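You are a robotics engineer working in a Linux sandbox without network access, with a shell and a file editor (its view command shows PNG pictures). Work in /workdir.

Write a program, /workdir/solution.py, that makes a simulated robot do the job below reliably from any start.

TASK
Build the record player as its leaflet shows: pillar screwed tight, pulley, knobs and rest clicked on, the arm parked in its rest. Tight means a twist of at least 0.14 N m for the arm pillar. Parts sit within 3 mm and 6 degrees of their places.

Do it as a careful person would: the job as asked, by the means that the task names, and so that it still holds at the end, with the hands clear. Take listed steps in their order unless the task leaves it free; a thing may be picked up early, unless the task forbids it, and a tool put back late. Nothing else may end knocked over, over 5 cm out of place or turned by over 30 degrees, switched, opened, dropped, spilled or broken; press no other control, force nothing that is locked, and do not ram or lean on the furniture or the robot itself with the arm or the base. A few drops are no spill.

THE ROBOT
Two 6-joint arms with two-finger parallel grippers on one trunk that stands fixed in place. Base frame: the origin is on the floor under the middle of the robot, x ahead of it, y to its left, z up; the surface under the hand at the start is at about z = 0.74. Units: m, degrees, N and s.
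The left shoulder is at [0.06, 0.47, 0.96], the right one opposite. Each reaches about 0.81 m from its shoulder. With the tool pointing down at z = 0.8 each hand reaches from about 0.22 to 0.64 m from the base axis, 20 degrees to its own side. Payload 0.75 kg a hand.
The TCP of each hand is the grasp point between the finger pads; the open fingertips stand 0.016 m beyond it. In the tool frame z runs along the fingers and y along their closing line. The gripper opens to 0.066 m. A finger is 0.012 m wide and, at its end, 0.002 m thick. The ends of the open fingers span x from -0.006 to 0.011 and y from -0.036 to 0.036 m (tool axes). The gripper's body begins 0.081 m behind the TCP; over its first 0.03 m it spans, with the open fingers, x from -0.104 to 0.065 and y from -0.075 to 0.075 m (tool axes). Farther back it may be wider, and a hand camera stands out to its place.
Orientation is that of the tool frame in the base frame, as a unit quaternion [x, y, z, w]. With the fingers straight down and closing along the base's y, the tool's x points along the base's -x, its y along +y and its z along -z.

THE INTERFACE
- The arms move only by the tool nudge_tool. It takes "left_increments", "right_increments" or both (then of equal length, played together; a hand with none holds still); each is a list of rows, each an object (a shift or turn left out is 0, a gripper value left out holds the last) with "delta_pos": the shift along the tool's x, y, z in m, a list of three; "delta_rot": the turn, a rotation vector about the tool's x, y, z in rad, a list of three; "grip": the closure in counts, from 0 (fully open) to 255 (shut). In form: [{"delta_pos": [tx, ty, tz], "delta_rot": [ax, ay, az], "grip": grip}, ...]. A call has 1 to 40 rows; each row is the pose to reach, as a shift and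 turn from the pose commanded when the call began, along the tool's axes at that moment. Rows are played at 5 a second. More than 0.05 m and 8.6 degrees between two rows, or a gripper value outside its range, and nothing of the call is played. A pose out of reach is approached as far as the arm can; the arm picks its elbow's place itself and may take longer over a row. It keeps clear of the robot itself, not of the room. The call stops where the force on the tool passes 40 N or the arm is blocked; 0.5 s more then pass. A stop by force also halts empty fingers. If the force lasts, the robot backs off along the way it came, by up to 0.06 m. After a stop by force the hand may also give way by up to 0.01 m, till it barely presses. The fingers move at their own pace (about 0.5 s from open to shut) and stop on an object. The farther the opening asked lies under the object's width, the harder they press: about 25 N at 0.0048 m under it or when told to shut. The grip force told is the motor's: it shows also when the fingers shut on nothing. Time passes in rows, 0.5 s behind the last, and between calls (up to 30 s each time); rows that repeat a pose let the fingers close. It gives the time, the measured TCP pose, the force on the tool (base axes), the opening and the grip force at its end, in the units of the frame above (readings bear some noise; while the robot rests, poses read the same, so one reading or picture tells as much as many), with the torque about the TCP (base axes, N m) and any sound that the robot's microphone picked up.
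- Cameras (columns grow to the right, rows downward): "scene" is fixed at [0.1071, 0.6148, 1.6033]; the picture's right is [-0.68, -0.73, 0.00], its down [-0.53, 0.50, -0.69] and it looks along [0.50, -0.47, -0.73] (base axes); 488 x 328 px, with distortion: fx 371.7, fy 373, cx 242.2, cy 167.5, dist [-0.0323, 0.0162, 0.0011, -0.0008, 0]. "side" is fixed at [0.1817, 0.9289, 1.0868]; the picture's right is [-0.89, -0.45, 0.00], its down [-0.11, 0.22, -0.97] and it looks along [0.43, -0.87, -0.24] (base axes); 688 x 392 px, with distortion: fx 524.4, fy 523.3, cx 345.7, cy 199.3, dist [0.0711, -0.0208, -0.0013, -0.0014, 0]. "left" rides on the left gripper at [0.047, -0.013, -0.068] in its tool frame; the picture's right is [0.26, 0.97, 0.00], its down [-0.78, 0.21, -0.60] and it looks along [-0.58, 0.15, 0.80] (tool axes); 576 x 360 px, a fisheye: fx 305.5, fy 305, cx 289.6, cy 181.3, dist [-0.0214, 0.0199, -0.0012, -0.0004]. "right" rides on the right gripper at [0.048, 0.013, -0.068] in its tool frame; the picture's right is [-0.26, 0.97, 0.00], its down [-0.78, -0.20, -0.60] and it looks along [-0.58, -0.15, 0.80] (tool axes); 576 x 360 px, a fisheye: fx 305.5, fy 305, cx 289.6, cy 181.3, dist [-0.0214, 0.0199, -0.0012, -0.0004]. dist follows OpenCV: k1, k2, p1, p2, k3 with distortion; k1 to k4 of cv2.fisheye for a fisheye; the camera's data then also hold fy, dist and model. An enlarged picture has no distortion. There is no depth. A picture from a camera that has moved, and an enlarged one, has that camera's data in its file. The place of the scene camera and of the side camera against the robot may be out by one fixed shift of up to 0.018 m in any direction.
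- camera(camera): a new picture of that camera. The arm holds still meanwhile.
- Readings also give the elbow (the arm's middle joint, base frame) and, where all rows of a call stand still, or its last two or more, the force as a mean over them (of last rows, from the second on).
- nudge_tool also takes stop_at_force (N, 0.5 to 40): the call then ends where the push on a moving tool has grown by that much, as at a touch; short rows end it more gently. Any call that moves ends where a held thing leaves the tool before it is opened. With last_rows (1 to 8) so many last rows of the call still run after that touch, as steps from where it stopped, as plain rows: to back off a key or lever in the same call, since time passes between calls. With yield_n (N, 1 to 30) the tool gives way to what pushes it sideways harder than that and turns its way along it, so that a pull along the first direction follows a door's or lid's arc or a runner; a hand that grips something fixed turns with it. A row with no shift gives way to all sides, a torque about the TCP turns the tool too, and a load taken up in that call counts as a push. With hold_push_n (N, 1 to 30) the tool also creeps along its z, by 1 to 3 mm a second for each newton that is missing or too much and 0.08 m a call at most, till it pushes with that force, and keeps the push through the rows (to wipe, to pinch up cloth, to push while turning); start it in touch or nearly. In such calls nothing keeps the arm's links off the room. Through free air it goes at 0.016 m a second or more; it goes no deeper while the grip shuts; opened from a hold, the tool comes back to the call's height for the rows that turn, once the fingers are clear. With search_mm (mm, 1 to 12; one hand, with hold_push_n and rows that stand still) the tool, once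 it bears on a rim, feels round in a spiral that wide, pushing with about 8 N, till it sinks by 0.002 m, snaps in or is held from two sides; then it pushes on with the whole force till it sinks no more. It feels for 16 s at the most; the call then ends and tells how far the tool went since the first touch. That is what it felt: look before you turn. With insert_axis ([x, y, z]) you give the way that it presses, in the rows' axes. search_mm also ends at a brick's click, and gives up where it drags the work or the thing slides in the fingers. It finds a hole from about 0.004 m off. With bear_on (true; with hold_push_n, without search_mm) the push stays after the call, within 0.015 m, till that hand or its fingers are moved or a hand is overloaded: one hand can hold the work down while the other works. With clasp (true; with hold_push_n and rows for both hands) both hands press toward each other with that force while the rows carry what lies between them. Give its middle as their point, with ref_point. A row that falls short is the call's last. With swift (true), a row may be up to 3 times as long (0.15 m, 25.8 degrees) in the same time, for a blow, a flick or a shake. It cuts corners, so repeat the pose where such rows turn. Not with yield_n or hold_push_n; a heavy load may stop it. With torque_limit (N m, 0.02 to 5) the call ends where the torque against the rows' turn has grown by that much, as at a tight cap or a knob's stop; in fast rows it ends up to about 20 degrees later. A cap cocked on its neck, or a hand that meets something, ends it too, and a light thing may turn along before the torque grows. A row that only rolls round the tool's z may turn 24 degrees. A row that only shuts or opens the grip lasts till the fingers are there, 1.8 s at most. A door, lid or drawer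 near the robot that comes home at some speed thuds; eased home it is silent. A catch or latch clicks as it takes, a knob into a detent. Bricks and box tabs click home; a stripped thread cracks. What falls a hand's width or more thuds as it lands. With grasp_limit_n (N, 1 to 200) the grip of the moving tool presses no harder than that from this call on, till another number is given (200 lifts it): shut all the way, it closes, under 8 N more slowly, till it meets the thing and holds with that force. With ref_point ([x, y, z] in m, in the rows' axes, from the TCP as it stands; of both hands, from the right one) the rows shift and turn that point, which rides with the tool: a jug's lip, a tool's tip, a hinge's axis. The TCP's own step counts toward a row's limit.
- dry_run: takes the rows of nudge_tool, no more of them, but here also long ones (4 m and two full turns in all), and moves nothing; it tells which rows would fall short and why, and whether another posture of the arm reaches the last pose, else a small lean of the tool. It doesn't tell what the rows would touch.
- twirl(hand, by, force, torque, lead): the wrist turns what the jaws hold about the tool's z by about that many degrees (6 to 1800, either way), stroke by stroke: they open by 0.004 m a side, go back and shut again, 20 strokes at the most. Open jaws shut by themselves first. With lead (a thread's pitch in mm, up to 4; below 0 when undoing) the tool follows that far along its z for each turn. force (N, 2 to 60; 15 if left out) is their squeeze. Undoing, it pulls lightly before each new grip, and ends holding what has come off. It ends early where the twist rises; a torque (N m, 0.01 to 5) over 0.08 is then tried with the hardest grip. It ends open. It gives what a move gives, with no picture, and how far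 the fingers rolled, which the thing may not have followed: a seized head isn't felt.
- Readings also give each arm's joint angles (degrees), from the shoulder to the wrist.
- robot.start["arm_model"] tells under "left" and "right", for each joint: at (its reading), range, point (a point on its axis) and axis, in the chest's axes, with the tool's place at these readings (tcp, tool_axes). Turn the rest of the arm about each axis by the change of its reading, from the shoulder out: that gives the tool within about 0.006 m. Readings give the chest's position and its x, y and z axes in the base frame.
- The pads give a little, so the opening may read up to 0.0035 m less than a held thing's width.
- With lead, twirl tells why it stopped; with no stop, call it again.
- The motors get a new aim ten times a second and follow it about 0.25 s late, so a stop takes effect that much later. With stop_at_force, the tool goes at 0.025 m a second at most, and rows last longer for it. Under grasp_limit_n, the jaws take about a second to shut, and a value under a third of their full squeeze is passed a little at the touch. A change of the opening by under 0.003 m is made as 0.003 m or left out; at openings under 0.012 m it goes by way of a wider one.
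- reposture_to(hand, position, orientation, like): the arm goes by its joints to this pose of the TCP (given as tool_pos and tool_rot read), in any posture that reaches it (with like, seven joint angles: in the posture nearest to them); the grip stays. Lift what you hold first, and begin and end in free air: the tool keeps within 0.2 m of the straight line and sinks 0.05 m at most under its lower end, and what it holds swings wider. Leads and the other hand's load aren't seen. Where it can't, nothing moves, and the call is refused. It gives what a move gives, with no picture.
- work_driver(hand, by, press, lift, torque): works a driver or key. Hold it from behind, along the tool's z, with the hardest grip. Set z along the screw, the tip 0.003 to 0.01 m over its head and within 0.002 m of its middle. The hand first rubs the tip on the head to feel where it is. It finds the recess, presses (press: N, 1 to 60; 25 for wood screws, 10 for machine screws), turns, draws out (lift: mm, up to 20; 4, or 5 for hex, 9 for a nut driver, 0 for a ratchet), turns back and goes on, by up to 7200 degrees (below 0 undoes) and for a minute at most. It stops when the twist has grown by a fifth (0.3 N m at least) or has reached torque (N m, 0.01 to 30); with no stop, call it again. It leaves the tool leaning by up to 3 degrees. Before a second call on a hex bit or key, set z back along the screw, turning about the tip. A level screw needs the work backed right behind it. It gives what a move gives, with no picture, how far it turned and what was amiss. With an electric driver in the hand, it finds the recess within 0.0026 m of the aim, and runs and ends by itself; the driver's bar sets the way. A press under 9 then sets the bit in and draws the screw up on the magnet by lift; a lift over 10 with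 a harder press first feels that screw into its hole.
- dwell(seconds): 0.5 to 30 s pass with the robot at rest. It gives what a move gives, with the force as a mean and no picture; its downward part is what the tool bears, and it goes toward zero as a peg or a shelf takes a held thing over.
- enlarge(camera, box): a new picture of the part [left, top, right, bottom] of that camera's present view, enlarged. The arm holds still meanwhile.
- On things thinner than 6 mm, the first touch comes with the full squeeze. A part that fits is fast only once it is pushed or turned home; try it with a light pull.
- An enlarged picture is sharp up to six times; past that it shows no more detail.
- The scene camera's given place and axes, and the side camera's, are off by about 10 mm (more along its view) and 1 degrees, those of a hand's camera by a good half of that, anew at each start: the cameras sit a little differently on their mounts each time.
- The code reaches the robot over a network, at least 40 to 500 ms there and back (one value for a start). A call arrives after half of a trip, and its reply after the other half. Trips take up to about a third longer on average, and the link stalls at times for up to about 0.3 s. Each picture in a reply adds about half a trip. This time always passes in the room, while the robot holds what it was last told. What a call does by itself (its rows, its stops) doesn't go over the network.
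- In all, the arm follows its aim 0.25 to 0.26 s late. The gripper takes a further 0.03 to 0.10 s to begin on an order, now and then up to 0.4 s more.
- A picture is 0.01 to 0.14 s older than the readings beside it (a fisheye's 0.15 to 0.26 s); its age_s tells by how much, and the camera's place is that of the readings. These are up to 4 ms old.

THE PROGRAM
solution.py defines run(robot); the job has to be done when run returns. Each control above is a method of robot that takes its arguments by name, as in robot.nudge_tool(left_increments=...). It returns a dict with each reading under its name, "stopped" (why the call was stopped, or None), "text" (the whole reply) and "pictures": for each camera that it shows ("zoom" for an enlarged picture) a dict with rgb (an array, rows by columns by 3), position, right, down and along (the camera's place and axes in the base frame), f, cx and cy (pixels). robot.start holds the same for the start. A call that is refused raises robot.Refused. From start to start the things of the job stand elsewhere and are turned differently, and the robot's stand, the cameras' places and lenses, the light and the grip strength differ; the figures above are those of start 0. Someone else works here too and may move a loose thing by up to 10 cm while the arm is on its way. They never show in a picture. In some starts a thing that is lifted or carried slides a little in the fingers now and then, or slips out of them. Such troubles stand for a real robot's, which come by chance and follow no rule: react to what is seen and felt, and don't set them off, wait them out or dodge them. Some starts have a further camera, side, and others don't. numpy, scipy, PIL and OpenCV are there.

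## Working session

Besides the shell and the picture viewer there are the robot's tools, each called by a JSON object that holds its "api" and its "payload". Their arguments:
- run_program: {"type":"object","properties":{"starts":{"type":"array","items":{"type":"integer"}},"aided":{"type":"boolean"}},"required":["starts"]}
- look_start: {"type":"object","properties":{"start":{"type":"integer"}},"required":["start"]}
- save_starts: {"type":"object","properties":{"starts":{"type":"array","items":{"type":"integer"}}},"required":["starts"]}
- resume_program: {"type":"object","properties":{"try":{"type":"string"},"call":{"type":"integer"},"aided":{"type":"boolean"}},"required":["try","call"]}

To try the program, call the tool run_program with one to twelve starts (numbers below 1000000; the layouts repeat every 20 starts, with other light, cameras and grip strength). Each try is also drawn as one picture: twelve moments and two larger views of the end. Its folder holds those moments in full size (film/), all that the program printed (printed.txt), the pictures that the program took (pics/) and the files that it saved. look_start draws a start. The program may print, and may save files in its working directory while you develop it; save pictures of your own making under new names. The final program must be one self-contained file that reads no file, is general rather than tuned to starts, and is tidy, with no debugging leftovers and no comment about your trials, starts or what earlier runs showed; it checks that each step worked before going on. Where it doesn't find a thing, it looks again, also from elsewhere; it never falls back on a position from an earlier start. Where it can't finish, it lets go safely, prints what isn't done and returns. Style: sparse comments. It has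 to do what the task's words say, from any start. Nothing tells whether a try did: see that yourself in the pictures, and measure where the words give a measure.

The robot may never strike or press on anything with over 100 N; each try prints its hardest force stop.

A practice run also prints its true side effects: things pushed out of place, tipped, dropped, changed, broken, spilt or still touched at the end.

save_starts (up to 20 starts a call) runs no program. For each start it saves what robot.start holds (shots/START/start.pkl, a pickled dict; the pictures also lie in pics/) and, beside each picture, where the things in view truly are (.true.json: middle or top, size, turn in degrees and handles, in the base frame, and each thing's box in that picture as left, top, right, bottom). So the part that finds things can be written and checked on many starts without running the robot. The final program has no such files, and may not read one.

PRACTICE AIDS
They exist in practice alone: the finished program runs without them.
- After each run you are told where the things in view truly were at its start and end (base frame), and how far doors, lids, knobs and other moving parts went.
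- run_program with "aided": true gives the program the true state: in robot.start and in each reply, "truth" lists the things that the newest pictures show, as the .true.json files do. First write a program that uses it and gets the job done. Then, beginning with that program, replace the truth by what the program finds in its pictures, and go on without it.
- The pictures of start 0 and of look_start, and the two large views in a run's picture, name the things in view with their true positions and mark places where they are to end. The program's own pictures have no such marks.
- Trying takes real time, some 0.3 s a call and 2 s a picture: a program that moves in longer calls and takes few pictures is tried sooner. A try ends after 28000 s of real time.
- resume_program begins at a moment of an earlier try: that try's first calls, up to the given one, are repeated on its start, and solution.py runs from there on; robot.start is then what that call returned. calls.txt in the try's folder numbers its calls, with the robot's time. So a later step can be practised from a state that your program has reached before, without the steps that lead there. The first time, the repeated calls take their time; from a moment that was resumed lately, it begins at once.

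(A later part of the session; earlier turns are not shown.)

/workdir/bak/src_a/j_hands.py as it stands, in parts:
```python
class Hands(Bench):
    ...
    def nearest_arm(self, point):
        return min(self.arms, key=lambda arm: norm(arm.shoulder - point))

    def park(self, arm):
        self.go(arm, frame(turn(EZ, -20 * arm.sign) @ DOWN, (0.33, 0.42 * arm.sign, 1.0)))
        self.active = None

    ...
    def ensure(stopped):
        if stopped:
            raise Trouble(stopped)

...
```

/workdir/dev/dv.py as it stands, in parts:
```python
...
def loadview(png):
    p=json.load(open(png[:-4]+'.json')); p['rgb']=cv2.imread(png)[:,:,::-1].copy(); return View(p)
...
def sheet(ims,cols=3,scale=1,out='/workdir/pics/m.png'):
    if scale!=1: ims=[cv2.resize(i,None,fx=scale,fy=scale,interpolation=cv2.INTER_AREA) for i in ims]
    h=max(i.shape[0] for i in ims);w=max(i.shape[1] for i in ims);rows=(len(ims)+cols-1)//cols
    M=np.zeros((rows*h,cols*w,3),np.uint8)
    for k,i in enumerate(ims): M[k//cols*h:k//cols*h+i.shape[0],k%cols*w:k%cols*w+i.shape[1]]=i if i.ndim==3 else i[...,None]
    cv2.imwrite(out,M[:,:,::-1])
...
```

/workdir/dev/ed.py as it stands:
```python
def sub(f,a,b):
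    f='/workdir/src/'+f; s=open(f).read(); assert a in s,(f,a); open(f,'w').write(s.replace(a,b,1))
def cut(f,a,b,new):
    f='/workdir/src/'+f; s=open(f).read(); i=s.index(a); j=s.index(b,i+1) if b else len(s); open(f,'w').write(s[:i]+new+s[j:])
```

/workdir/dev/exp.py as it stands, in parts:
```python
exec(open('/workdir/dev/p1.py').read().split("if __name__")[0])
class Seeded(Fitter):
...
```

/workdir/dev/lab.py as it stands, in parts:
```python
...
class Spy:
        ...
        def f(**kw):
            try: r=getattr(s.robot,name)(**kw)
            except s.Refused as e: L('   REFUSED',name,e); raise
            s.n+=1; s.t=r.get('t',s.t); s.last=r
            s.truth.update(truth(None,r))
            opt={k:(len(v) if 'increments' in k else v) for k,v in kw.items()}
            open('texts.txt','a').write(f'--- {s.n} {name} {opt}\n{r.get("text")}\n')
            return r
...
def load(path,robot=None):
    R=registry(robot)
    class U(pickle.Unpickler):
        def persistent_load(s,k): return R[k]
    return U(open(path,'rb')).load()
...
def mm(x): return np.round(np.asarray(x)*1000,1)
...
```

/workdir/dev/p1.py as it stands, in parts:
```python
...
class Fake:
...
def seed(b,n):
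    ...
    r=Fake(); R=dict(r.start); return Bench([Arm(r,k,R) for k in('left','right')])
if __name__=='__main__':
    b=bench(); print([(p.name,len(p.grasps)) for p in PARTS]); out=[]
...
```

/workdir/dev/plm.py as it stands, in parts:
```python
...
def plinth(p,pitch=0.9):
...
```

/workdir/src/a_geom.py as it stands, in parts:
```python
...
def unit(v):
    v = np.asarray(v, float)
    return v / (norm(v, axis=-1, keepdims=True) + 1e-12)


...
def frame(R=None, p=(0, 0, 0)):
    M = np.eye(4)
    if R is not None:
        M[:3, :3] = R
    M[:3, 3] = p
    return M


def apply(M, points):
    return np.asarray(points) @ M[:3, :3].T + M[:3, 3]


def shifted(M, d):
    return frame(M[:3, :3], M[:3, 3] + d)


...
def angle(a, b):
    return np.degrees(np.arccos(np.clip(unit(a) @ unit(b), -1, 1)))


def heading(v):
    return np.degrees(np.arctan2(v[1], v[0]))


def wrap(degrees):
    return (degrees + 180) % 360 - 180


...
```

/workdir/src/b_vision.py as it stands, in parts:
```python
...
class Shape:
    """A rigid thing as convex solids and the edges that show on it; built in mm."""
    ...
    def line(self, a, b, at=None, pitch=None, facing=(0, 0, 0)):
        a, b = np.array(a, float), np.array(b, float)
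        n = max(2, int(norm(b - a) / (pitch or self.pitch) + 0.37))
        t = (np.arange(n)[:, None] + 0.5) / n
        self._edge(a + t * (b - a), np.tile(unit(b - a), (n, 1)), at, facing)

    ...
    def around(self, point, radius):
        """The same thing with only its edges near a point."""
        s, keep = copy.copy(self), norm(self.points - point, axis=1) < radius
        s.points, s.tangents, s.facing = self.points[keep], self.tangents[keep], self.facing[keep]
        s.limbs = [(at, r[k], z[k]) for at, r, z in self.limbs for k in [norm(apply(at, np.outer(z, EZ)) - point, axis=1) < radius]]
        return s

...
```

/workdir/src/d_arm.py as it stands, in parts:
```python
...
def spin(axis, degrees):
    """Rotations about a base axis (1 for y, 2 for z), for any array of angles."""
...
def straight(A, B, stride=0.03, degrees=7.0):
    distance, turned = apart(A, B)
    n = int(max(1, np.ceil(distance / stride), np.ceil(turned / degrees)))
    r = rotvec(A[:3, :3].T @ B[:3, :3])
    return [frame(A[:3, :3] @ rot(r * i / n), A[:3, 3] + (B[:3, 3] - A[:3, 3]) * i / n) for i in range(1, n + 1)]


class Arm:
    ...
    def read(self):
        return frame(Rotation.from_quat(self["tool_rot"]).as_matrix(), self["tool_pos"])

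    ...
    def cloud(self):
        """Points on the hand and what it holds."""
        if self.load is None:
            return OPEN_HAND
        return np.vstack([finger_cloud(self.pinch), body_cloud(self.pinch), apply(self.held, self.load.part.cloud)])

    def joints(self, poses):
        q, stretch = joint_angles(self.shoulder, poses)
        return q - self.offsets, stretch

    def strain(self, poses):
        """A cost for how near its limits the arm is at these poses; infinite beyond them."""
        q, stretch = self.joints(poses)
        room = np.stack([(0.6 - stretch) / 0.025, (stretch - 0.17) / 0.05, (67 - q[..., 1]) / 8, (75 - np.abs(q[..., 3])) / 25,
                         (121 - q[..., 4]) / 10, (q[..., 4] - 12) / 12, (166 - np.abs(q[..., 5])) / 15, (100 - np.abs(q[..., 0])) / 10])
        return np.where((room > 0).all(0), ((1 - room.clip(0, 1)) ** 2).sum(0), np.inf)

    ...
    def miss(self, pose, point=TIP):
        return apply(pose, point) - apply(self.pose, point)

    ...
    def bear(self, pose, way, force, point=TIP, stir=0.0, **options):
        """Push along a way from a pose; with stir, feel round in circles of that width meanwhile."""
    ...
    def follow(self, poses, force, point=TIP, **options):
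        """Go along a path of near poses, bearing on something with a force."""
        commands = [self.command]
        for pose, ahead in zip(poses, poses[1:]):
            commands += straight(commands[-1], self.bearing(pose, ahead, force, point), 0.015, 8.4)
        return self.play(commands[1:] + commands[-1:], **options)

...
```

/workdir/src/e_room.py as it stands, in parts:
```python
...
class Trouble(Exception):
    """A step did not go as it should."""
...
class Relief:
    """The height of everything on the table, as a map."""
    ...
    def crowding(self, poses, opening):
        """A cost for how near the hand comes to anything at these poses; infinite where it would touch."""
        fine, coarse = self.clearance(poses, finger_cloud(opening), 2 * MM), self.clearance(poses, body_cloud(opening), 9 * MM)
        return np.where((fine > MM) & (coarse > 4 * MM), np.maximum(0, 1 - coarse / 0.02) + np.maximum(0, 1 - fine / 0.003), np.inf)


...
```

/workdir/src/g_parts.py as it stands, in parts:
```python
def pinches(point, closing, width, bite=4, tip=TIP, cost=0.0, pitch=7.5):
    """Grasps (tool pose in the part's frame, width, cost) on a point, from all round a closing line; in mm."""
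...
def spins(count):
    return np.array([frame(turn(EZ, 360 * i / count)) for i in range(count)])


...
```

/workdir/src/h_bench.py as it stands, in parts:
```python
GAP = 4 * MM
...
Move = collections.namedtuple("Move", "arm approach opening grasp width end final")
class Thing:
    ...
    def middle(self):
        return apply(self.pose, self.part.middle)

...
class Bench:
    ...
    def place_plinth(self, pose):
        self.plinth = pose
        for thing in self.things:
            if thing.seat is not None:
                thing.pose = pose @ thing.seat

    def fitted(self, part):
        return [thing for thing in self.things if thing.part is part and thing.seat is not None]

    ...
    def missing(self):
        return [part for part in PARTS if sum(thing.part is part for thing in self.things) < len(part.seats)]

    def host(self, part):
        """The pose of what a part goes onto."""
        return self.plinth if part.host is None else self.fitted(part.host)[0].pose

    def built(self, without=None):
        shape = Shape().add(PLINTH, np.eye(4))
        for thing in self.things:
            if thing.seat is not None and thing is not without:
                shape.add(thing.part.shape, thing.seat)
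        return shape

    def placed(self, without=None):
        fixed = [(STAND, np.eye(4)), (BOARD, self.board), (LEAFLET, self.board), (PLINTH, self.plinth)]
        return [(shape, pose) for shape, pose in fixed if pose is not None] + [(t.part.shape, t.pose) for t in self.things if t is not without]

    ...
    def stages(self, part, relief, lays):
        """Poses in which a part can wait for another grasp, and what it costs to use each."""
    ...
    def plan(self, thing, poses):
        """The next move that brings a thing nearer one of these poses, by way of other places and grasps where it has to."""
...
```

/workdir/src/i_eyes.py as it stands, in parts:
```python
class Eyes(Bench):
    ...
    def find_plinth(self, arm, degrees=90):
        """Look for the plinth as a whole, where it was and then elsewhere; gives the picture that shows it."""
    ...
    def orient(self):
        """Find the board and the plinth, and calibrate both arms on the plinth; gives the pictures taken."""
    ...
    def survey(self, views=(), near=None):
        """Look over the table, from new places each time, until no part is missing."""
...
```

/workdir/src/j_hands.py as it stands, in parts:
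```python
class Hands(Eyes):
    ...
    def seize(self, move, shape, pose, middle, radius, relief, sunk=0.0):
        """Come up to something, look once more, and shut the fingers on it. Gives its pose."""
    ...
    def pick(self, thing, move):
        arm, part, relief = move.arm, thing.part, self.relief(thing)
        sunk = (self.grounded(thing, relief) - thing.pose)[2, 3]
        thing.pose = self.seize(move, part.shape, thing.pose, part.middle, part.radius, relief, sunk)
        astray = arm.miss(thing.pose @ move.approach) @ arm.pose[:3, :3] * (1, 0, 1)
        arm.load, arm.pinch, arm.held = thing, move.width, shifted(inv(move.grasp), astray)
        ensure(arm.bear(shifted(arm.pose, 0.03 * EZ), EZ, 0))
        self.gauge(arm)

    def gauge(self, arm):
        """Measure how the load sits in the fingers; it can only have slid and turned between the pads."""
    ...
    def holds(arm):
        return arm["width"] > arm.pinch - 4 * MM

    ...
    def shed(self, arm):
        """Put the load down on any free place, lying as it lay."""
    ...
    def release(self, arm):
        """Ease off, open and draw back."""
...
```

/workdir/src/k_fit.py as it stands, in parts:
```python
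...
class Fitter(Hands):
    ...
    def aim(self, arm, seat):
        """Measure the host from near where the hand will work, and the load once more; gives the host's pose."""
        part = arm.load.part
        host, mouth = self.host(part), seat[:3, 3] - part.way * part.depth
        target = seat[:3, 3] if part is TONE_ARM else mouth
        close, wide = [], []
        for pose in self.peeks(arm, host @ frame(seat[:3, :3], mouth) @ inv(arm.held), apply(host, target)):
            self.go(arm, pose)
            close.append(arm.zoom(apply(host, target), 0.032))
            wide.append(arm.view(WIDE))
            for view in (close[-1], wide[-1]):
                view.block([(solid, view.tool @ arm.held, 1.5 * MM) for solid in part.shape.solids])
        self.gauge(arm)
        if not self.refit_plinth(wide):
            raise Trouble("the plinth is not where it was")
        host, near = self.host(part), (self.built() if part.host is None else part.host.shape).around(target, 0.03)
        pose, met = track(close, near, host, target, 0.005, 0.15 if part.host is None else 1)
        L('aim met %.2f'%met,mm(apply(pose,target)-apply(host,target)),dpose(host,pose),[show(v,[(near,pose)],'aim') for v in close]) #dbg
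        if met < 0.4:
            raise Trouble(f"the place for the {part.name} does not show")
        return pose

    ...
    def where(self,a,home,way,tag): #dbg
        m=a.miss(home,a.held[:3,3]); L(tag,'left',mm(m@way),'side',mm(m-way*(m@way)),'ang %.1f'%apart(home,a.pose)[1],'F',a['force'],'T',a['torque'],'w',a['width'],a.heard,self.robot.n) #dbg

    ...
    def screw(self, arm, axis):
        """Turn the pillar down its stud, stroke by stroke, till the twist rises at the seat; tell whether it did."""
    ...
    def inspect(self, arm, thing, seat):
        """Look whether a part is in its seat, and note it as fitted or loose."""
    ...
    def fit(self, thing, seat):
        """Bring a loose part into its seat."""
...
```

```bash
cd /workdir && cat > /tmp/e2.py <<'E'
exec(open('/workdir/dev/ed.py').read())
sub('j_hands.py',"""        ensure(arm.bear(shifted(arm.pose, 0.03 * EZ), EZ, 0))
        self.gauge(arm)
""","""        if not self.threaded(thing):
            ensure(arm.bear(shifted(arm.pose, 0.03 * EZ), EZ, 0))
            self.gauge(arm)
""")
sub('h_bench.py','''    def host(self, part):''','''    def threaded(self, thing):
        """Whether a thing is the pillar, standing on its stud."""
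        found = inv(self.plinth @ PILLAR.seats[0]) @ thing.pose
        return thing.part is PILLAR and norm(found[:2, 3]) < 3.5 * MM and found[2, 3] < 8.5 * MM and angle(found[:3, 2], EZ) < 12

    def host(self, part):''')
sub('k_fit.py','''        part = arm.load.part
        if part is PILLAR:
''','''        part = arm.load.part
        if self.threaded(arm.load):
            done = self.screw(arm, shifted(frame(self.plinth[:3, :3], arm.load.pose[:3, 3]), EZ * ((self.plinth @ seat)[2, 3] - arm.load.pose[2, 3])))
            self.release(arm)
            return done
        if part is PILLAR:
''')
E
python /tmp/e2.py
cat > src/l_haul.py <<'E'
FEET = np.array(list(itertools.product((-0.105, 0.105), (-0.075, 0.075), (0,))))
WORKPLACES = np.array([(seat if part.host is None else TONE_ARM.seats[0] * 1 @ np.eye(4) @ seat)[:3, 3] for part, seat in STEPS])
Handle = collections.namedtuple("Handle", "point width step needed cost")
HANDLES = [Handle(np.array(point) * MM, *rest) for point, *rest in (
    ((*BEARING, 11), 16.4, 4, False, 0), ((*IDLER_PIN, 11), 6, 1, False, 0.6), ((*KNOB_SHAFTS[0], 7), 6, 2, False, 0.8),
    ((*KNOB_SHAFTS[1], 7), 6, 3, False, 0.8), ((*STUD, 7), 8, 5, False, 0.6), ((*BEARING, 33), 38.2, 4, True, 0.6))]
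Pull = collections.namedtuple("Pull", "gain handle path blockers climbs")


def flat(poses, points):
    """Points as seen in the frame of each of many poses, in plan."""
    return ((points - poses[..., None, :3, 3]) @ poses[..., :3, :3])[..., :2]


class Hauler(Fitter):
    """Drawing the plinth along, so that the hands reach its places."""

    def done(self, index):
        return any(norm(thing.seat[:3, 3] - WORKPLACES[index]) < 0.012 for thing in self.fitted(STEPS[index][0]))

    def slides(self, point):
        """The plinth's poses, each centimetre, when a point of it is pulled in each of many directions."""
        ways = 0.01 * spins(24)[:, :3, 0]
        poses = [np.tile(self.plinth, (len(ways), 1, 1))]
        for _ in range(26):
            lever = poses[-1][:, :3, :3] @ (point * (1, 1, 0))
            across = np.cross(EZ, lever)
            turned = 1.3 * (across * ways).sum(1) / (0.129 ** 2 + 1.69 * (across ** 2).sum(1))
            pose = poses[-1].copy()
            pose[:, :3, :3] = spin(2, np.degrees(turned)) @ pose[:, :3, :3]
            pose[:, :3, 3] += ways - turned[:, None] * across
            poses.append(pose)
        return np.stack(poses, 1)

    def distances(self, poses, points):
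        """How far points of the plinth are from each shoulder, in plan."""
        places = points @ np.swapaxes(poses[..., :3, :3], -1, -2) + poses[..., None, :3, 3]
        return np.array([norm((places - arm.shoulder)[..., :2], axis=-1) for arm in self.arms])

    def hardship(self, poses, index):
        """A cost for how far out the places for this and the later steps lie."""
        far, cost = self.distances(poses, WORKPLACES).min(0), 0
        for k in range(index, len(STEPS)):
            own = np.maximum(0, (far[..., k] - 0.56) / 0.014 if STEPS[k][0] is PILLAR else (far[..., k] - 0.61) / 0.028) ** 2
            cost = cost + (8 * np.sqrt(own + 4) - 16 if k == index else 1.5 * np.sqrt(own + 4) - 3)
        return cost

    def pulls(self, index, stuck):
        """The best straight pull by each handle; gain is what it saves less what it costs."""
        def gaps(poses, points):
            return norm(np.maximum(np.abs(flat(poses, points)) - (0.125, 0.095), 0), axis=-1).min(-1)

        loose = [thing for thing in self.loose() if np.abs(flat(self.plinth, thing.middle[None]) / (0.125, 0.095)).max() > 1]
        edges = [(0.2, y, 0) for y in np.arange(-0.6, 0.6, 0.02)] + [apply(self.board, (x, 0.195, 0)) for x in np.arange(-0.52, -0.08, 0.02)]
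        fixed = [apply(self.board, solid.corners) for solid in BOARD.solids[1:]] + [np.array([edge]) for edge in edges]
        for handle in HANDLES:
            if self.done(handle.step) != handle.needed:
                continue
            poses = self.slides(handle.point)
            feet = np.abs(apply(inv(self.board), FEET @ np.swapaxes(poses[..., :3, :3], -1, -2) + poses[..., None, :3, 3])[..., :2]) - (0.43, 0.165)
            off = feet.max(-1)
            climbs = (np.maximum.accumulate(off > 0, 1) & (off < 0.008) & (off < off[:, :1] + 1e-9)).any(-1)
            climbs = np.maximum.accumulate(climbs, 1)
            cost = self.hardship(poses, index) + 2.5 * (off.max(-1) > -0.008) + climbs * (np.inf if handle.needed else 2)
            touched = []
            for thing, points in [(None, points) for points in fixed] + [(t, apply(t.pose, t.part.cloud[::3])) for t in loose]:
                gap = gaps(poses, points)
                hit = np.maximum.accumulate(gap < np.minimum(gap[:, :1] - 0.002, 0.014), 1)
                if thing is not None:
                    touched.append(hit)
                    cost += ~hit * np.maximum(0, 1 - gap / 0.035) * (40 if thing in stuck else 2)
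                cost += np.where(hit, np.inf if thing is None or thing in stuck else 5, 0)
            reach = self.distances(poses, handle.point[None])[..., 0].min(0)
            toll = np.maximum.accumulate(np.maximum(0, (reach - 0.62) / 0.035) ** 2 + np.where(reach > 0.715, np.inf, 0), 1)
            gain = cost[0, 0] - cost - toll - handle.cost - 1 - 0.15 * np.arange(poses.shape[1])
            way, end = np.unravel_index(gain.argmax(), gain.shape)
            yield Pull(gain[way, end], handle, poses[way, :end + 1], [t for t, hit in zip(loose, touched) if hit[way, end]], climbs[way, min(end, 7)])

    def hold_for(self, handle, path):
        """The move that takes a handle and draws it along a path, or None."""
        grasps = frame(None, handle.point) @ spins(24)[:, None] @ np.array([g[0] for g in pinches((0, 0, 0), EX, 0, 3.5)])
        grasps = grasps[grasps[..., 2, 2] < -0.6]
        tools, opening = path[[0, -1], None] @ grasps, handle.width * MM + 2 * GAP
        cost = np.array([arm.strain(tools).sum(0) for arm in self.arms]) + 4 * (1 + grasps[:, 2, 2]) + self.relief().crowding(tools, opening).sum(0)
        cost += [0.1 * (arm.joints(tools[0])[0][:, 5] / 90) ** 2 + 0.3 * (arm is not self.active) for arm in self.arms]
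        i, g = np.unravel_index(cost.argmin(), cost.shape)
        return Move(self.arms[i], grasps[g], opening, grasps[g], handle.width * MM, path[-1], True) if np.isfinite(cost.min()) else None

    def clear(self, thing, path):
        """Put a part down out of the plinth's way."""
        relief = Relief(self.placed(thing) + [(PLINTH, pose) for pose in path[::-3]])
        move = self.take(thing, lambda: self.stages(thing.part, relief, thing.part.lays[:1])[0])
        self.lay(move.arm, move.end)

    def draw(self, move, pull, path):
        """Draw the plinth along a path by a handle, lifting a little."""
        arm, handle = move.arm, pull.handle
        self.find_plinth(arm, 10)
        start = self.plinth
        found = self.seize(move, self.built().around(handle.point, 0.03), start, handle.point, 0.024, self.relief())
        tools = [shifted(pose @ inv(path[0]) @ start @ move.grasp, (found - start)[:3, 3]) for pose in path]
        tools = [M for A, B in zip(tools, tools[1:]) for M in straight(A, B, 6 * MM)]
        way, lift = unit(tools[-1][:3, 3] - tools[0][:3, 3]), 0 if handle.needed else 8 if pull.climbs else 3
        before = arm.pose
        stopped = arm.follow(tools + [shifted(tools[-1], 5 * MM * way)], 8 * way + lift * EZ)
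        L('drawn',stopped,'asked',mm(tools[-1][:3,3]-before[:3,3]),'got',mm(arm.pose[:3,3]-before[:3,3]),'F',arm['force'],'w',arm['width'],self.robot.n) #dbg
        self.place_plinth(shifted(path[-1] @ inv(path[0]) @ start, -arm.miss(tools[-1]) * (1, 1, 0)))
        self.release(arm)
        self.find_plinth(arm, 25)

    def bring_near(self, index, stuck):
        """Move the plinth for as long as that makes the work easier."""
        for _ in range(10):
            for pull in sorted(self.pulls(index, stuck), key=lambda pull: -pull.gain):
                path = pull.path[:8]
                move = self.hold_for(pull.handle, path) if pull.gain > 0 else None
                if move is not None:
                    break
            else:
                return
            L('PULL',index,'gain %.1f'%pull.gain,mm(pull.handle.point),move.arm.side,mm(pull.path[-1][:2,3]-pull.path[0][:2,3]),'%.0f deg'%wrap(heading(pull.path[-1][:3,0])-heading(pull.path[0][:3,0])),[t.part.name for t in pull.blockers],'climbs'*int(pull.climbs)) #dbg
            if pull.blockers:
                self.clear(pull.blockers[0], pull.path)
            else:
                self.draw(move, pull, path)
            checkpoint(self,'drawn') #dbg
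E
sed -i 's/TONE_ARM.seats\[0\] \* 1 @ np.eye(4) @ seat/TONE_ARM.seats[0] @ seat/' src/l_haul.py
cat > src/m_job.py <<'E'
class Builder(Hauler):
    """The job as a whole."""

    def spare(self, part, seat):
        """The loose part of a kind that lies nearest a seat."""
        if part in self.missing():
            self.survey()
        spares = [thing for thing in self.loose() if thing.part is part]
        if not spares:
            raise Trouble(f"the {part.name} is not to be found")
        return min(spares, key=lambda thing: norm(thing.middle - (self.host(part) @ seat)[:3, 3]))

    def let_go(self):
        """Get both hands empty and off the work."""
        for arm in self.arms:
            arm.command = arm.read()
            if arm.load is not None and self.holds(arm):
                try:
                    self.shed(arm)
                except (Trouble, self.robot.Refused) as trouble:
                    print(trouble)
            if arm.load is not None or arm["gripper_force"] > 3:
                self.release(arm)

    def recover(self, trouble, thorough):
        self.let_go()
        self.find_plinth(self.active or self.nearest_arm(self.plinth[:3, 3]), 25)
        if thorough:
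            self.things = [thing for thing in self.things if thing.seat is not None]
            self.survey()
        elif isinstance(trouble, Lost):
            self.things.remove(trouble.thing)
            self.survey(near=trouble.thing.middle)

    def persist(self, index):
        """Do one step of the leaflet, starting afresh after each mishap."""
        (part, seat), trouble, stuck = STEPS[index], None, []
        for attempt in range(9):
            try:
                if trouble is not None:
                    self.recover(trouble, attempt in (4, 7))
                self.bring_near(index, stuck)
                self.fit(self.spare(part, seat), seat)
                return
            except (Trouble, self.robot.Refused) as error:
                trouble = error
                stuck += [error.thing] if isinstance(error, Stuck) else []
                print(f"{part.name}: {error}")
                L('!! TROUBLE',part.name,error,'call',self.robot.n,[l.strip() for l in traceback.format_exc().splitlines() if ', in ' in l][-1][-30:]) #dbg
                checkpoint(self,'trouble') #dbg
        raise Trouble(f"the {part.name} could not be fitted")

    def pending(self):
        return [index for index in range(len(STEPS)) if not self.done(index)]

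    def build(self):
        if not self.things: #dbg
            self.survey(self.orient())
        checkpoint(self,'surveyed') #dbg
        for _ in range(3):
            for index in self.pending():
                self.persist(index)
                checkpoint(self,'STEP %d %s'%(index,STEPS[index][0].name)) #dbg
            self.review()
            if not self.pending():
                return

    def review(self):
        """See that the parts that only lie in their places are still there."""
        for part in (TONE_ARM, WEIGHT):
            thing = self.fitted(part)[0]
            if not self.inspect(self.nearest_arm(thing.middle), thing, part.seats[0]):
                return


def run(robot):
    robot = Spy(robot) #dbg
    builder = Builder(robot)
    finish(builder)


def finish(builder):
    try:
        builder.build()
    except (Trouble, builder.robot.Refused) as trouble:
        print(trouble)
    try:
        builder.let_go()
        if builder.active is not None:
            builder.park(builder.active)
    except (Trouble, builder.robot.Refused) as trouble:
        print(trouble)
    left = [STEPS[index][0].name for index in builder.pending()]
    print("Not fitted: " + ", ".join(left) if left else "The record player is built.")
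    L('END',left,'t',builder.robot.t,'cpu',time.process_time()) #dbg
E
cat > dev/p2.py <<'E'
exec(open('/workdir/dev/p1.py').read().split("if __name__")[0])
out=[]
def L(*a): out.append(' '.join(map(str,a)))
def checkpoint(*a): pass
class Sim(Builder):
    def draw(s,move,pull,path): s.place_plinth(path[-1]); s.active=move.arm; s.trail.append(path[-1])
    def take(s,t,goals): s.cur=t; return s.plan(t,goals())
    def lay(s,arm,end): s.cur.pose=end
full='full' in sys.argv
for n in [int(a) for a in sys.argv[1:] if a!='full']:
    b=Sim(Fake()); b.trail=[]; seed(b,n); t0=time.process_time(); txt=[]; p0=b.plinth
    for i,(part,seat) in enumerate(STEPS):
        out.clear()
        try: b.bring_near(i,[])
        except Trouble as e: out.append('PULL '+str(e))
        P=[o for o in out if o.startswith('PULL')]
        if P: txt.append(P[0][5:].replace('  ',' ')+' x%d'%len(P))
        t=b.spare(part,seat); r=b.distances(b.plinth,WORKPLACES).min(0)[i]; k=''
        if full:
            try:
                for j in range(5):
                    m=b.plan(t,(b.host(part)@seat)[None]); t.pose=m.end; k+=m.arm.side[0]
                    if m.final: break
            except Trouble as e: k+='!!'
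        txt.append('%d%s'%(r*100,k))
        t.pose=b.host(part)@seat; t.seat=inv(b.plinth)@t.pose
    print(n,' '.join(txt),'| moved',mm(b.plinth[:2,3]-p0[:2,3]).round(),'rel',mm(apply(inv(b.board),b.plinth[:3,3])[:2]).round(),'%.0fs'%(time.process_time()-t0),flush=True)
E
(python dev/p2.py 0 1 2 3 4 5 6 7 8 9 > /tmp/a.txt 2>&1 &  python dev/p2.py 10 11 12 13 14 15 16 17 18 19 > /tmp/b.txt 2>&1; wait); cat /tmp/a.txt /tmp/b.txt | sed -E 's/ +/ /g; s/\[ /[/g; s/ \]/]/g'
```

```text
/workdir/src/l_haul.py:64: RuntimeWarning: invalid value encountered in multiply
 cost = self.hardship(poses, index) + 2.5 * (off.max(-1) > -0.008) + climbs * (np.inf if handle.needed else 2)
0 0 gain 31.3 [30.1 -75.8 7.] left [-113.9 51.9] 19 deg [] x2 59 61 52 45 56 56 49 56 57 46 | moved [-115. 56.] rel [-69. -124.] 1s
1 0 gain 2.4 [-39.8 5. 11.] right [-76.2 -38.4] -10 deg [] climbs x1 55 53 2 gain 1.7 [-39.8 5. 11.] right [-20.3 -18.5] -4 deg [] x1 61 54 51 40 47 40 39 50 | moved [-80. -48.] rel [59. -148.] 1s
2 0 gain 15.0 [-39.8 5. 11.] right [-219.6 2.8] -4 deg [] x3 52 50 61 54 51 40 47 40 39 49 | moved [-210. 3.] rel [16. -224.] 1s
3 0 gain 6.0 [30.1 -75.8 7.] right [-87.4 -8.1] -6 deg ['knob'] x2 62 1 gain 1.3 [-39.8 5. 11.] right [-25.8 7.1] 5 deg [] x1 61 50 51 60 56 50 56 57 48 | moved [-94. 1.] rel [-2. -123.] 2s
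4 0 gain 19.7 [30.1 -75.8 7.] right [-133.9 -13.1] 20 deg [] x2 62 62 62 55 59 47 48 47 47 49 | moved [-106. -12.] rel [17. -124.] 1s
5 0 gain 14.7 [-39.8 5. 11.] left [-124.7 28.] -8 deg [] x2 49 47 51 61 52 54 60 54 53 62 | moved [-125. 28.] rel [-41. -198.] 1s
6 40 39 45 54 44 51 55 51 50 57 | moved [0. 0.] rel [-9. -124.] 1s
7 0 gain 20.7 [80.3 55. 7.] right [-91.8 -42.9] -12 deg [] x2 61 60 2 gain 10.4 [-39.8 5. 11.] right [-64. 57.2] 9 deg [] x1 63 55 59 47 53 47 46 55 | moved [-107. -28.] rel [30. -98.] 1s
8 0 gain 7.8 [-39.8 5. 11.] right [-96. 51.3] -5 deg [] x2 49 47 44 50 52 56 57 56 56 54 | moved [-96. 51.] rel [12. -224.] 1s
9 48 46 53 60 52 5 gain 2.3 [80.3 55. 7.] left [-10.3 7.9] 4 deg [] x1 56 61 56 55 63 | moved [-10. 8.] rel [-5. -130.] 1s
/workdir/src/l_haul.py:64: RuntimeWarning: invalid value encountered in multiply
 cost = self.hardship(poses, index) + 2.5 * (off.max(-1) > -0.008) + climbs * (np.inf if handle.needed else 2)
10 0 gain 4.0 [-39.8 5. 11.] left [-22.9 -43.6] 3 deg [] x1 59 61 50 52 61 5 gain 2.9 [80.3 55. 7.] right [-13.6 -1.1] -4 deg [] x1 56 51 56 57 49 | moved [-36. -45.] rel [46. -71.] 1s
/workdir/src/l_haul.py:75: RuntimeWarning: invalid value encountered in subtract
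 gain = cost[0, 0] - cost - toll - handle.cost - 1 - 0.15 * np.arange(poses.shape[1])
11 0 gain 3.8 [-39.8 5. 11.] left [0.6 49.9] 1 deg [] x2 52 55 42 3 gain 1.1 [-39.8 5. 11.] left [-44.8 -1.] 8 deg [] x1 46 48 5 gain 4.6 [80.3 55. 7.] left [-21.1 33.9] 1 deg [] x1 55 49 55 56 47 | moved [-61. 112.] rel [-112. -96.] 1s
12 0 gain 47.7 [-39.8 5. 11.] right [-259.3 4.3] 6 deg [] climbs x4 43 45 34 45 44 56 52 56 57 50 | moved [-277. -12.] rel [94. -139.] 1s
13 0 gain 25.6 [80.3 55. 7.] right [-187.4 -63.8] -8 deg [] x2 61 59 2 gain 1.2 [-39.8 5. 11.] right [-26.2 14.2] 1 deg [] x1 61 50 60 50 50 50 49 48 | moved [-159. 9.] rel [-16. -178.] 1s
14 0 gain 19.0 [-39.8 5. 11.] right [-183.8 47.8] -2 deg [] x3 49 47 44 50 52 57 57 57 56 55 | moved [-179. 59.] rel [12. -208.] 1s
15 0 gain 40.5 [30.1 -75.8 7.] left [-211.3 -60.5] -3 deg [] x4 52 53 45 49 54 56 50 56 57 48 | moved [-226. -78.] rel [58. -172.] 1s
16 0 gain 7.0 [30.1 -75.8 7.] left [5.6 84.3] -26 deg [] x2 54 56 43 48 4 gain 1.3 [-39.8 5. 11.] left [-54.2 -1.9] 9 deg [] x1 48 5 gain 3.8 [80.3 55. 7.] left [-6.5 36.2] 4 deg [] x1 56 50 56 56 47 | moved [-42. 132.] rel [-132. -79.] 1s
17 0 gain 27.0 [-104.8 -75.8 7.] right [-146.7 32.7] -32 deg ['tone arm', 'arm rest'] climbs x8 44 46 34 43 44 56 50 56 57 49 | moved [-299. 22.] rel [82. -173.] 5s
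18 0 gain 0.2 [80.3 55. 7.] right [-12.8 15.] -1 deg [] x1 63 65 54 53 4 gain 1.0 [80.3 55. 7.] right [-4.3 -13.9] -4 deg [] x1 63 5 gain 0.1 [80.3 55. 7.] right [-7.1 1.6] -2 deg [] x1 57 51 57 57 49 | moved [-24. 3.] rel [44. -50.] 1s
19 0 gain 0.0 [-39.8 5. 11.] right [-35.5 31.7] 5 deg [] x1 59 58 62 54 58 45 51 45 45 53 | moved [-36. 32.] rel [36. -116.] 1s
```

```bash
cd /workdir && python - <<'E'
exec(open('/workdir/dev/lab.py').read())
ims=[]
for n in (5,12):
    v=loadview(sorted(glob.glob(f'shots/{n}/pics/*scene.png'))[0]); s=Shape(10)
    for x in (200,250): s.line((x,-600,740),(x,600,740))
    ims.append(draw(v,[(s,np.eye(4))],1.5))
sheet(ims,2)
E
```

```text
(no output)
```

View /workdir/pics/m.png

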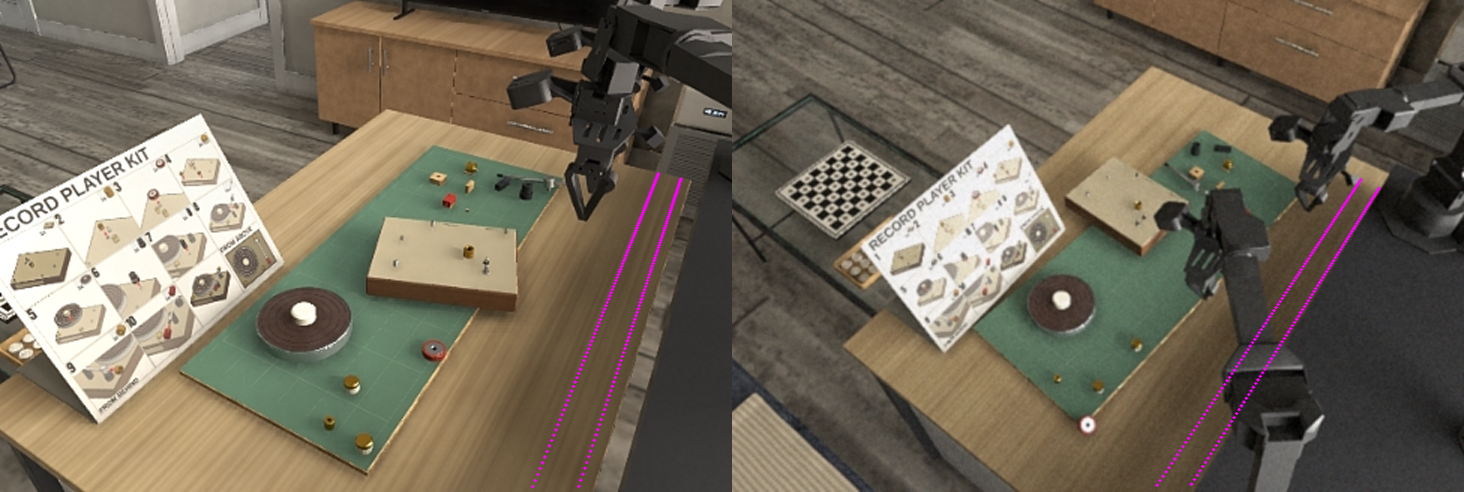

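```bash
cd /workdir && cat > /tmp/e3.py <<'E'
exec(open('/workdir/dev/ed.py').read())
cut('l_haul.py',"            feet = np.abs(","            touched = []",'''            places = np.vstack([FEET, np.zeros(3)]) @ np.swapaxes(poses[..., :3, :3], -1, -2) + poses[..., None, :3, 3]
            off = (np.abs(apply(inv(self.board), places)[..., :2]) - (0.43, 0.165)).max(-1)
            feet, teeters = off[..., :4], np.maximum(0, 1 - np.abs(off[..., 4]) / 0.04)
            climbs = np.maximum.accumulate(((feet[:, :1] > -0.002) & (feet < np.minimum(0.008, feet[:, :1] - 0.004))).any(-1), 1)
            cost = self.hardship(poses, index) + 2.5 * (feet.max(-1) > -0.008) + 3 * teeters + np.where(climbs, np.inf if handle.needed else 2, 0)
''')
sub('l_haul.py',"edges = [(0.2, y, 0)","edges = [(0.212, y, 0)")
sub('l_haul.py',"- handle.cost - 1 - 0.15","- handle.cost - 0.15")
sub('l_haul.py',"""        for _ in range(10):
            for pull in""","""        for least in [3.5] + [1.5] * 9:
            for pull in""")
sub('l_haul.py',"if pull.gain > 0 else","if pull.gain > least else")
E
python /tmp/e3.py
cat > dev/exp.py <<'E'
exec(open('/workdir/dev/p1.py').read().split("if __name__")[0])
def resume(robot,run,n):
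    spy=Spy(robot,n); j=load(f'/workdir/runs/{run}/ck_{n}.pkl',spy)
    R=j.arms[0].readings; old=[a.read() for a in j.arms]; R.update(spy.dwell(seconds=0.5))
    for o,a in zip(old,j.arms): a.command=a.read()@inv(o)@a.command
    return j
def guarded(f):
    try: f()
    except Exception: L('CRASH',traceback.format_exc()[-900:])
E
cat > solution.py <<'E'
exec(open('/workdir/dev/exp.py').read())
whole=run
def run(robot): guarded(lambda: whole(robot))
E
(python dev/p2.py 0 1 2 3 4 5 6 7 8 9 full > /tmp/a.txt 2>&1 &  python dev/p2.py 10 11 12 13 14 15 16 17 18 19 full > /tmp/b.txt 2>&1; wait); cat /tmp/a.txt /tmp/b.txt | sed -E 's/ +/ /g; s/\[ /[/g; s/ \]/]/g; s/gain //g; s/\.[0-9]?//g; s/ deg \[\]//g'
```

```text
0 0 32 [30 -75 7] left [-113 51] 19 x2 59l 61l 52l 45l 56l 56r 49rl 56r 57r 46rl | moved [-115 56] rel [-69 -124] 4s
1 62lr 61lr 2 16 [-39 5 11] right [-55 85] 14 x2 61l 53l 62l 50r 55rrr 50!! 49r 52r | moved [-57 74] rel [-63 -123] 8s
2 0 15 [-39 5 11] right [-209 2] -4 x3 52r 50lr 61ll 54l 51l 40rr 47rr 40r 39r 49r | moved [-210 3] rel [16 -224] 7s
3 0 7 [30 -75 7] right [-87 -8] -6 deg ['knob'] x2 62l 64l 52l 52l 62l 57r 51rr 57r 58r 49rr | moved [-68 -6] rel [6 -97] 4s
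4 0 20 [30 -75 7] right [-100 -36] 22 x2 62lr 63lr 60l 51lr 59l 48r 46rrr 48r 49r 46r | moved [-99 -34] rel [39 -117] 8s
5 0 15 [-39 5 11] left [-134 30] -9 x2 50l 47l 49l 59l 52l 53rl 60rr 53r 53rr 62r | moved [-137 14] rel [-27 -210] 10s
6 40l 39l 45ll 54l 44l 51rl 55rl 51ll 50rl 57rl | moved [0 0] rel [-9 -124] 9s
7 0 21 [80 55 7] right [-91 -42] -12 x2 61!! 60lr 2 11 [-39 5 11] right [-64 57] 9 x1 63l 55l 59l 47r 53rr 47r 46r 55r | moved [-107 -28] rel [30 -98] 6s
8 0 8 [-39 5 11] right [-79 71] -9 x2 48l 46l 47l 52l 51l 57r 59rr 57r 56r 57r | moved [-79 72] rel [-9 -207] 4s
9 48l 46l 53l 60l 52l 58rl 62rr 58rl 57rl 64r | moved [0 0] rel [3 -120] 8s
10 0 5 [-39 5 11] left [-22 -43] 3 x1 59l 61l 50l 52l 61l 5 3 [80 55 7] right [-13 -1] -4 x1 56r 51rr 56r 57r 49r | moved [-36 -45] rel [46 -71] 6s
11 0 4 [-39 5 11] left [0 49] 1 x1 52l 55l 42l 3 4 [30 -75 7] left [-30 22] -10 x1 46l 49l 5 10 [-39 5 33] left [1 69] 3 x1 56ll 49ll 56rl 57rl 47rl | moved [-28 142] rel [-142 -63] 7s
12 0 49 [-39 5 11] right [-259 4] 6 climbs x4 44l 46l 35lr 45lr 45l 57r 53rr 57r 58r 51r | moved [-267 -10] rel [91 -129] 5s
13 0 26 [80 55 7] right [-187 -63] -8 x3 58l 56l 59l 48l 58l 49r 49rr 49r 48r 46r | moved [-190 10] rel [-18 -209] 5s
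14 0 19 [-39 5 11] right [-174 45] -2 x3 50l 48l 43l 50l 53l 56r 58rr 56rl 55r 56r | moved [-179 54] rel [16 -208] 6s
15 0 40 [30 -75 7] left [-182 -52] -2 x3 58l 60l 48l 54l 58l 57r 54rr 57r 57r 53r | moved [-172 -52] rel [32 -117] 6s
16 0 8 [30 -75 7] left [5 84] -26 x2 54l 56l 43l 48l 53l 5 20 [-39 5 33] left [-33 67] 9 x1 56rl 50rl 56rl 57rl 47rl | moved [-11 157] rel [-157 -49] 8s
17 0 28 [-104 -75 7] right [-146 32] -32 deg ['tone arm', 'arm rest'] climbs x7 47l 49l 38lr 48lr 48l 5 11 [-39 5 33] right [-69 0] 1 x1 55lr 50r 55lr 56r 48r | moved [-315 24] rel [81 -189] 9s
18 65l 67l 55l 53l 64l 5 7 [80 55 7] right [-21 5] -6 x1 57r 52rrr 57r 58r 50rr | moved [-22 5] rel [42 -48] 6s
19 59lr 58lr 2 8 [-39 5 11] right [-30 46] 8 x1 60l 53l 59l 47rr 52rrr 47r 46r 54r | moved [-30 46] rel [22 -111] 7s
```

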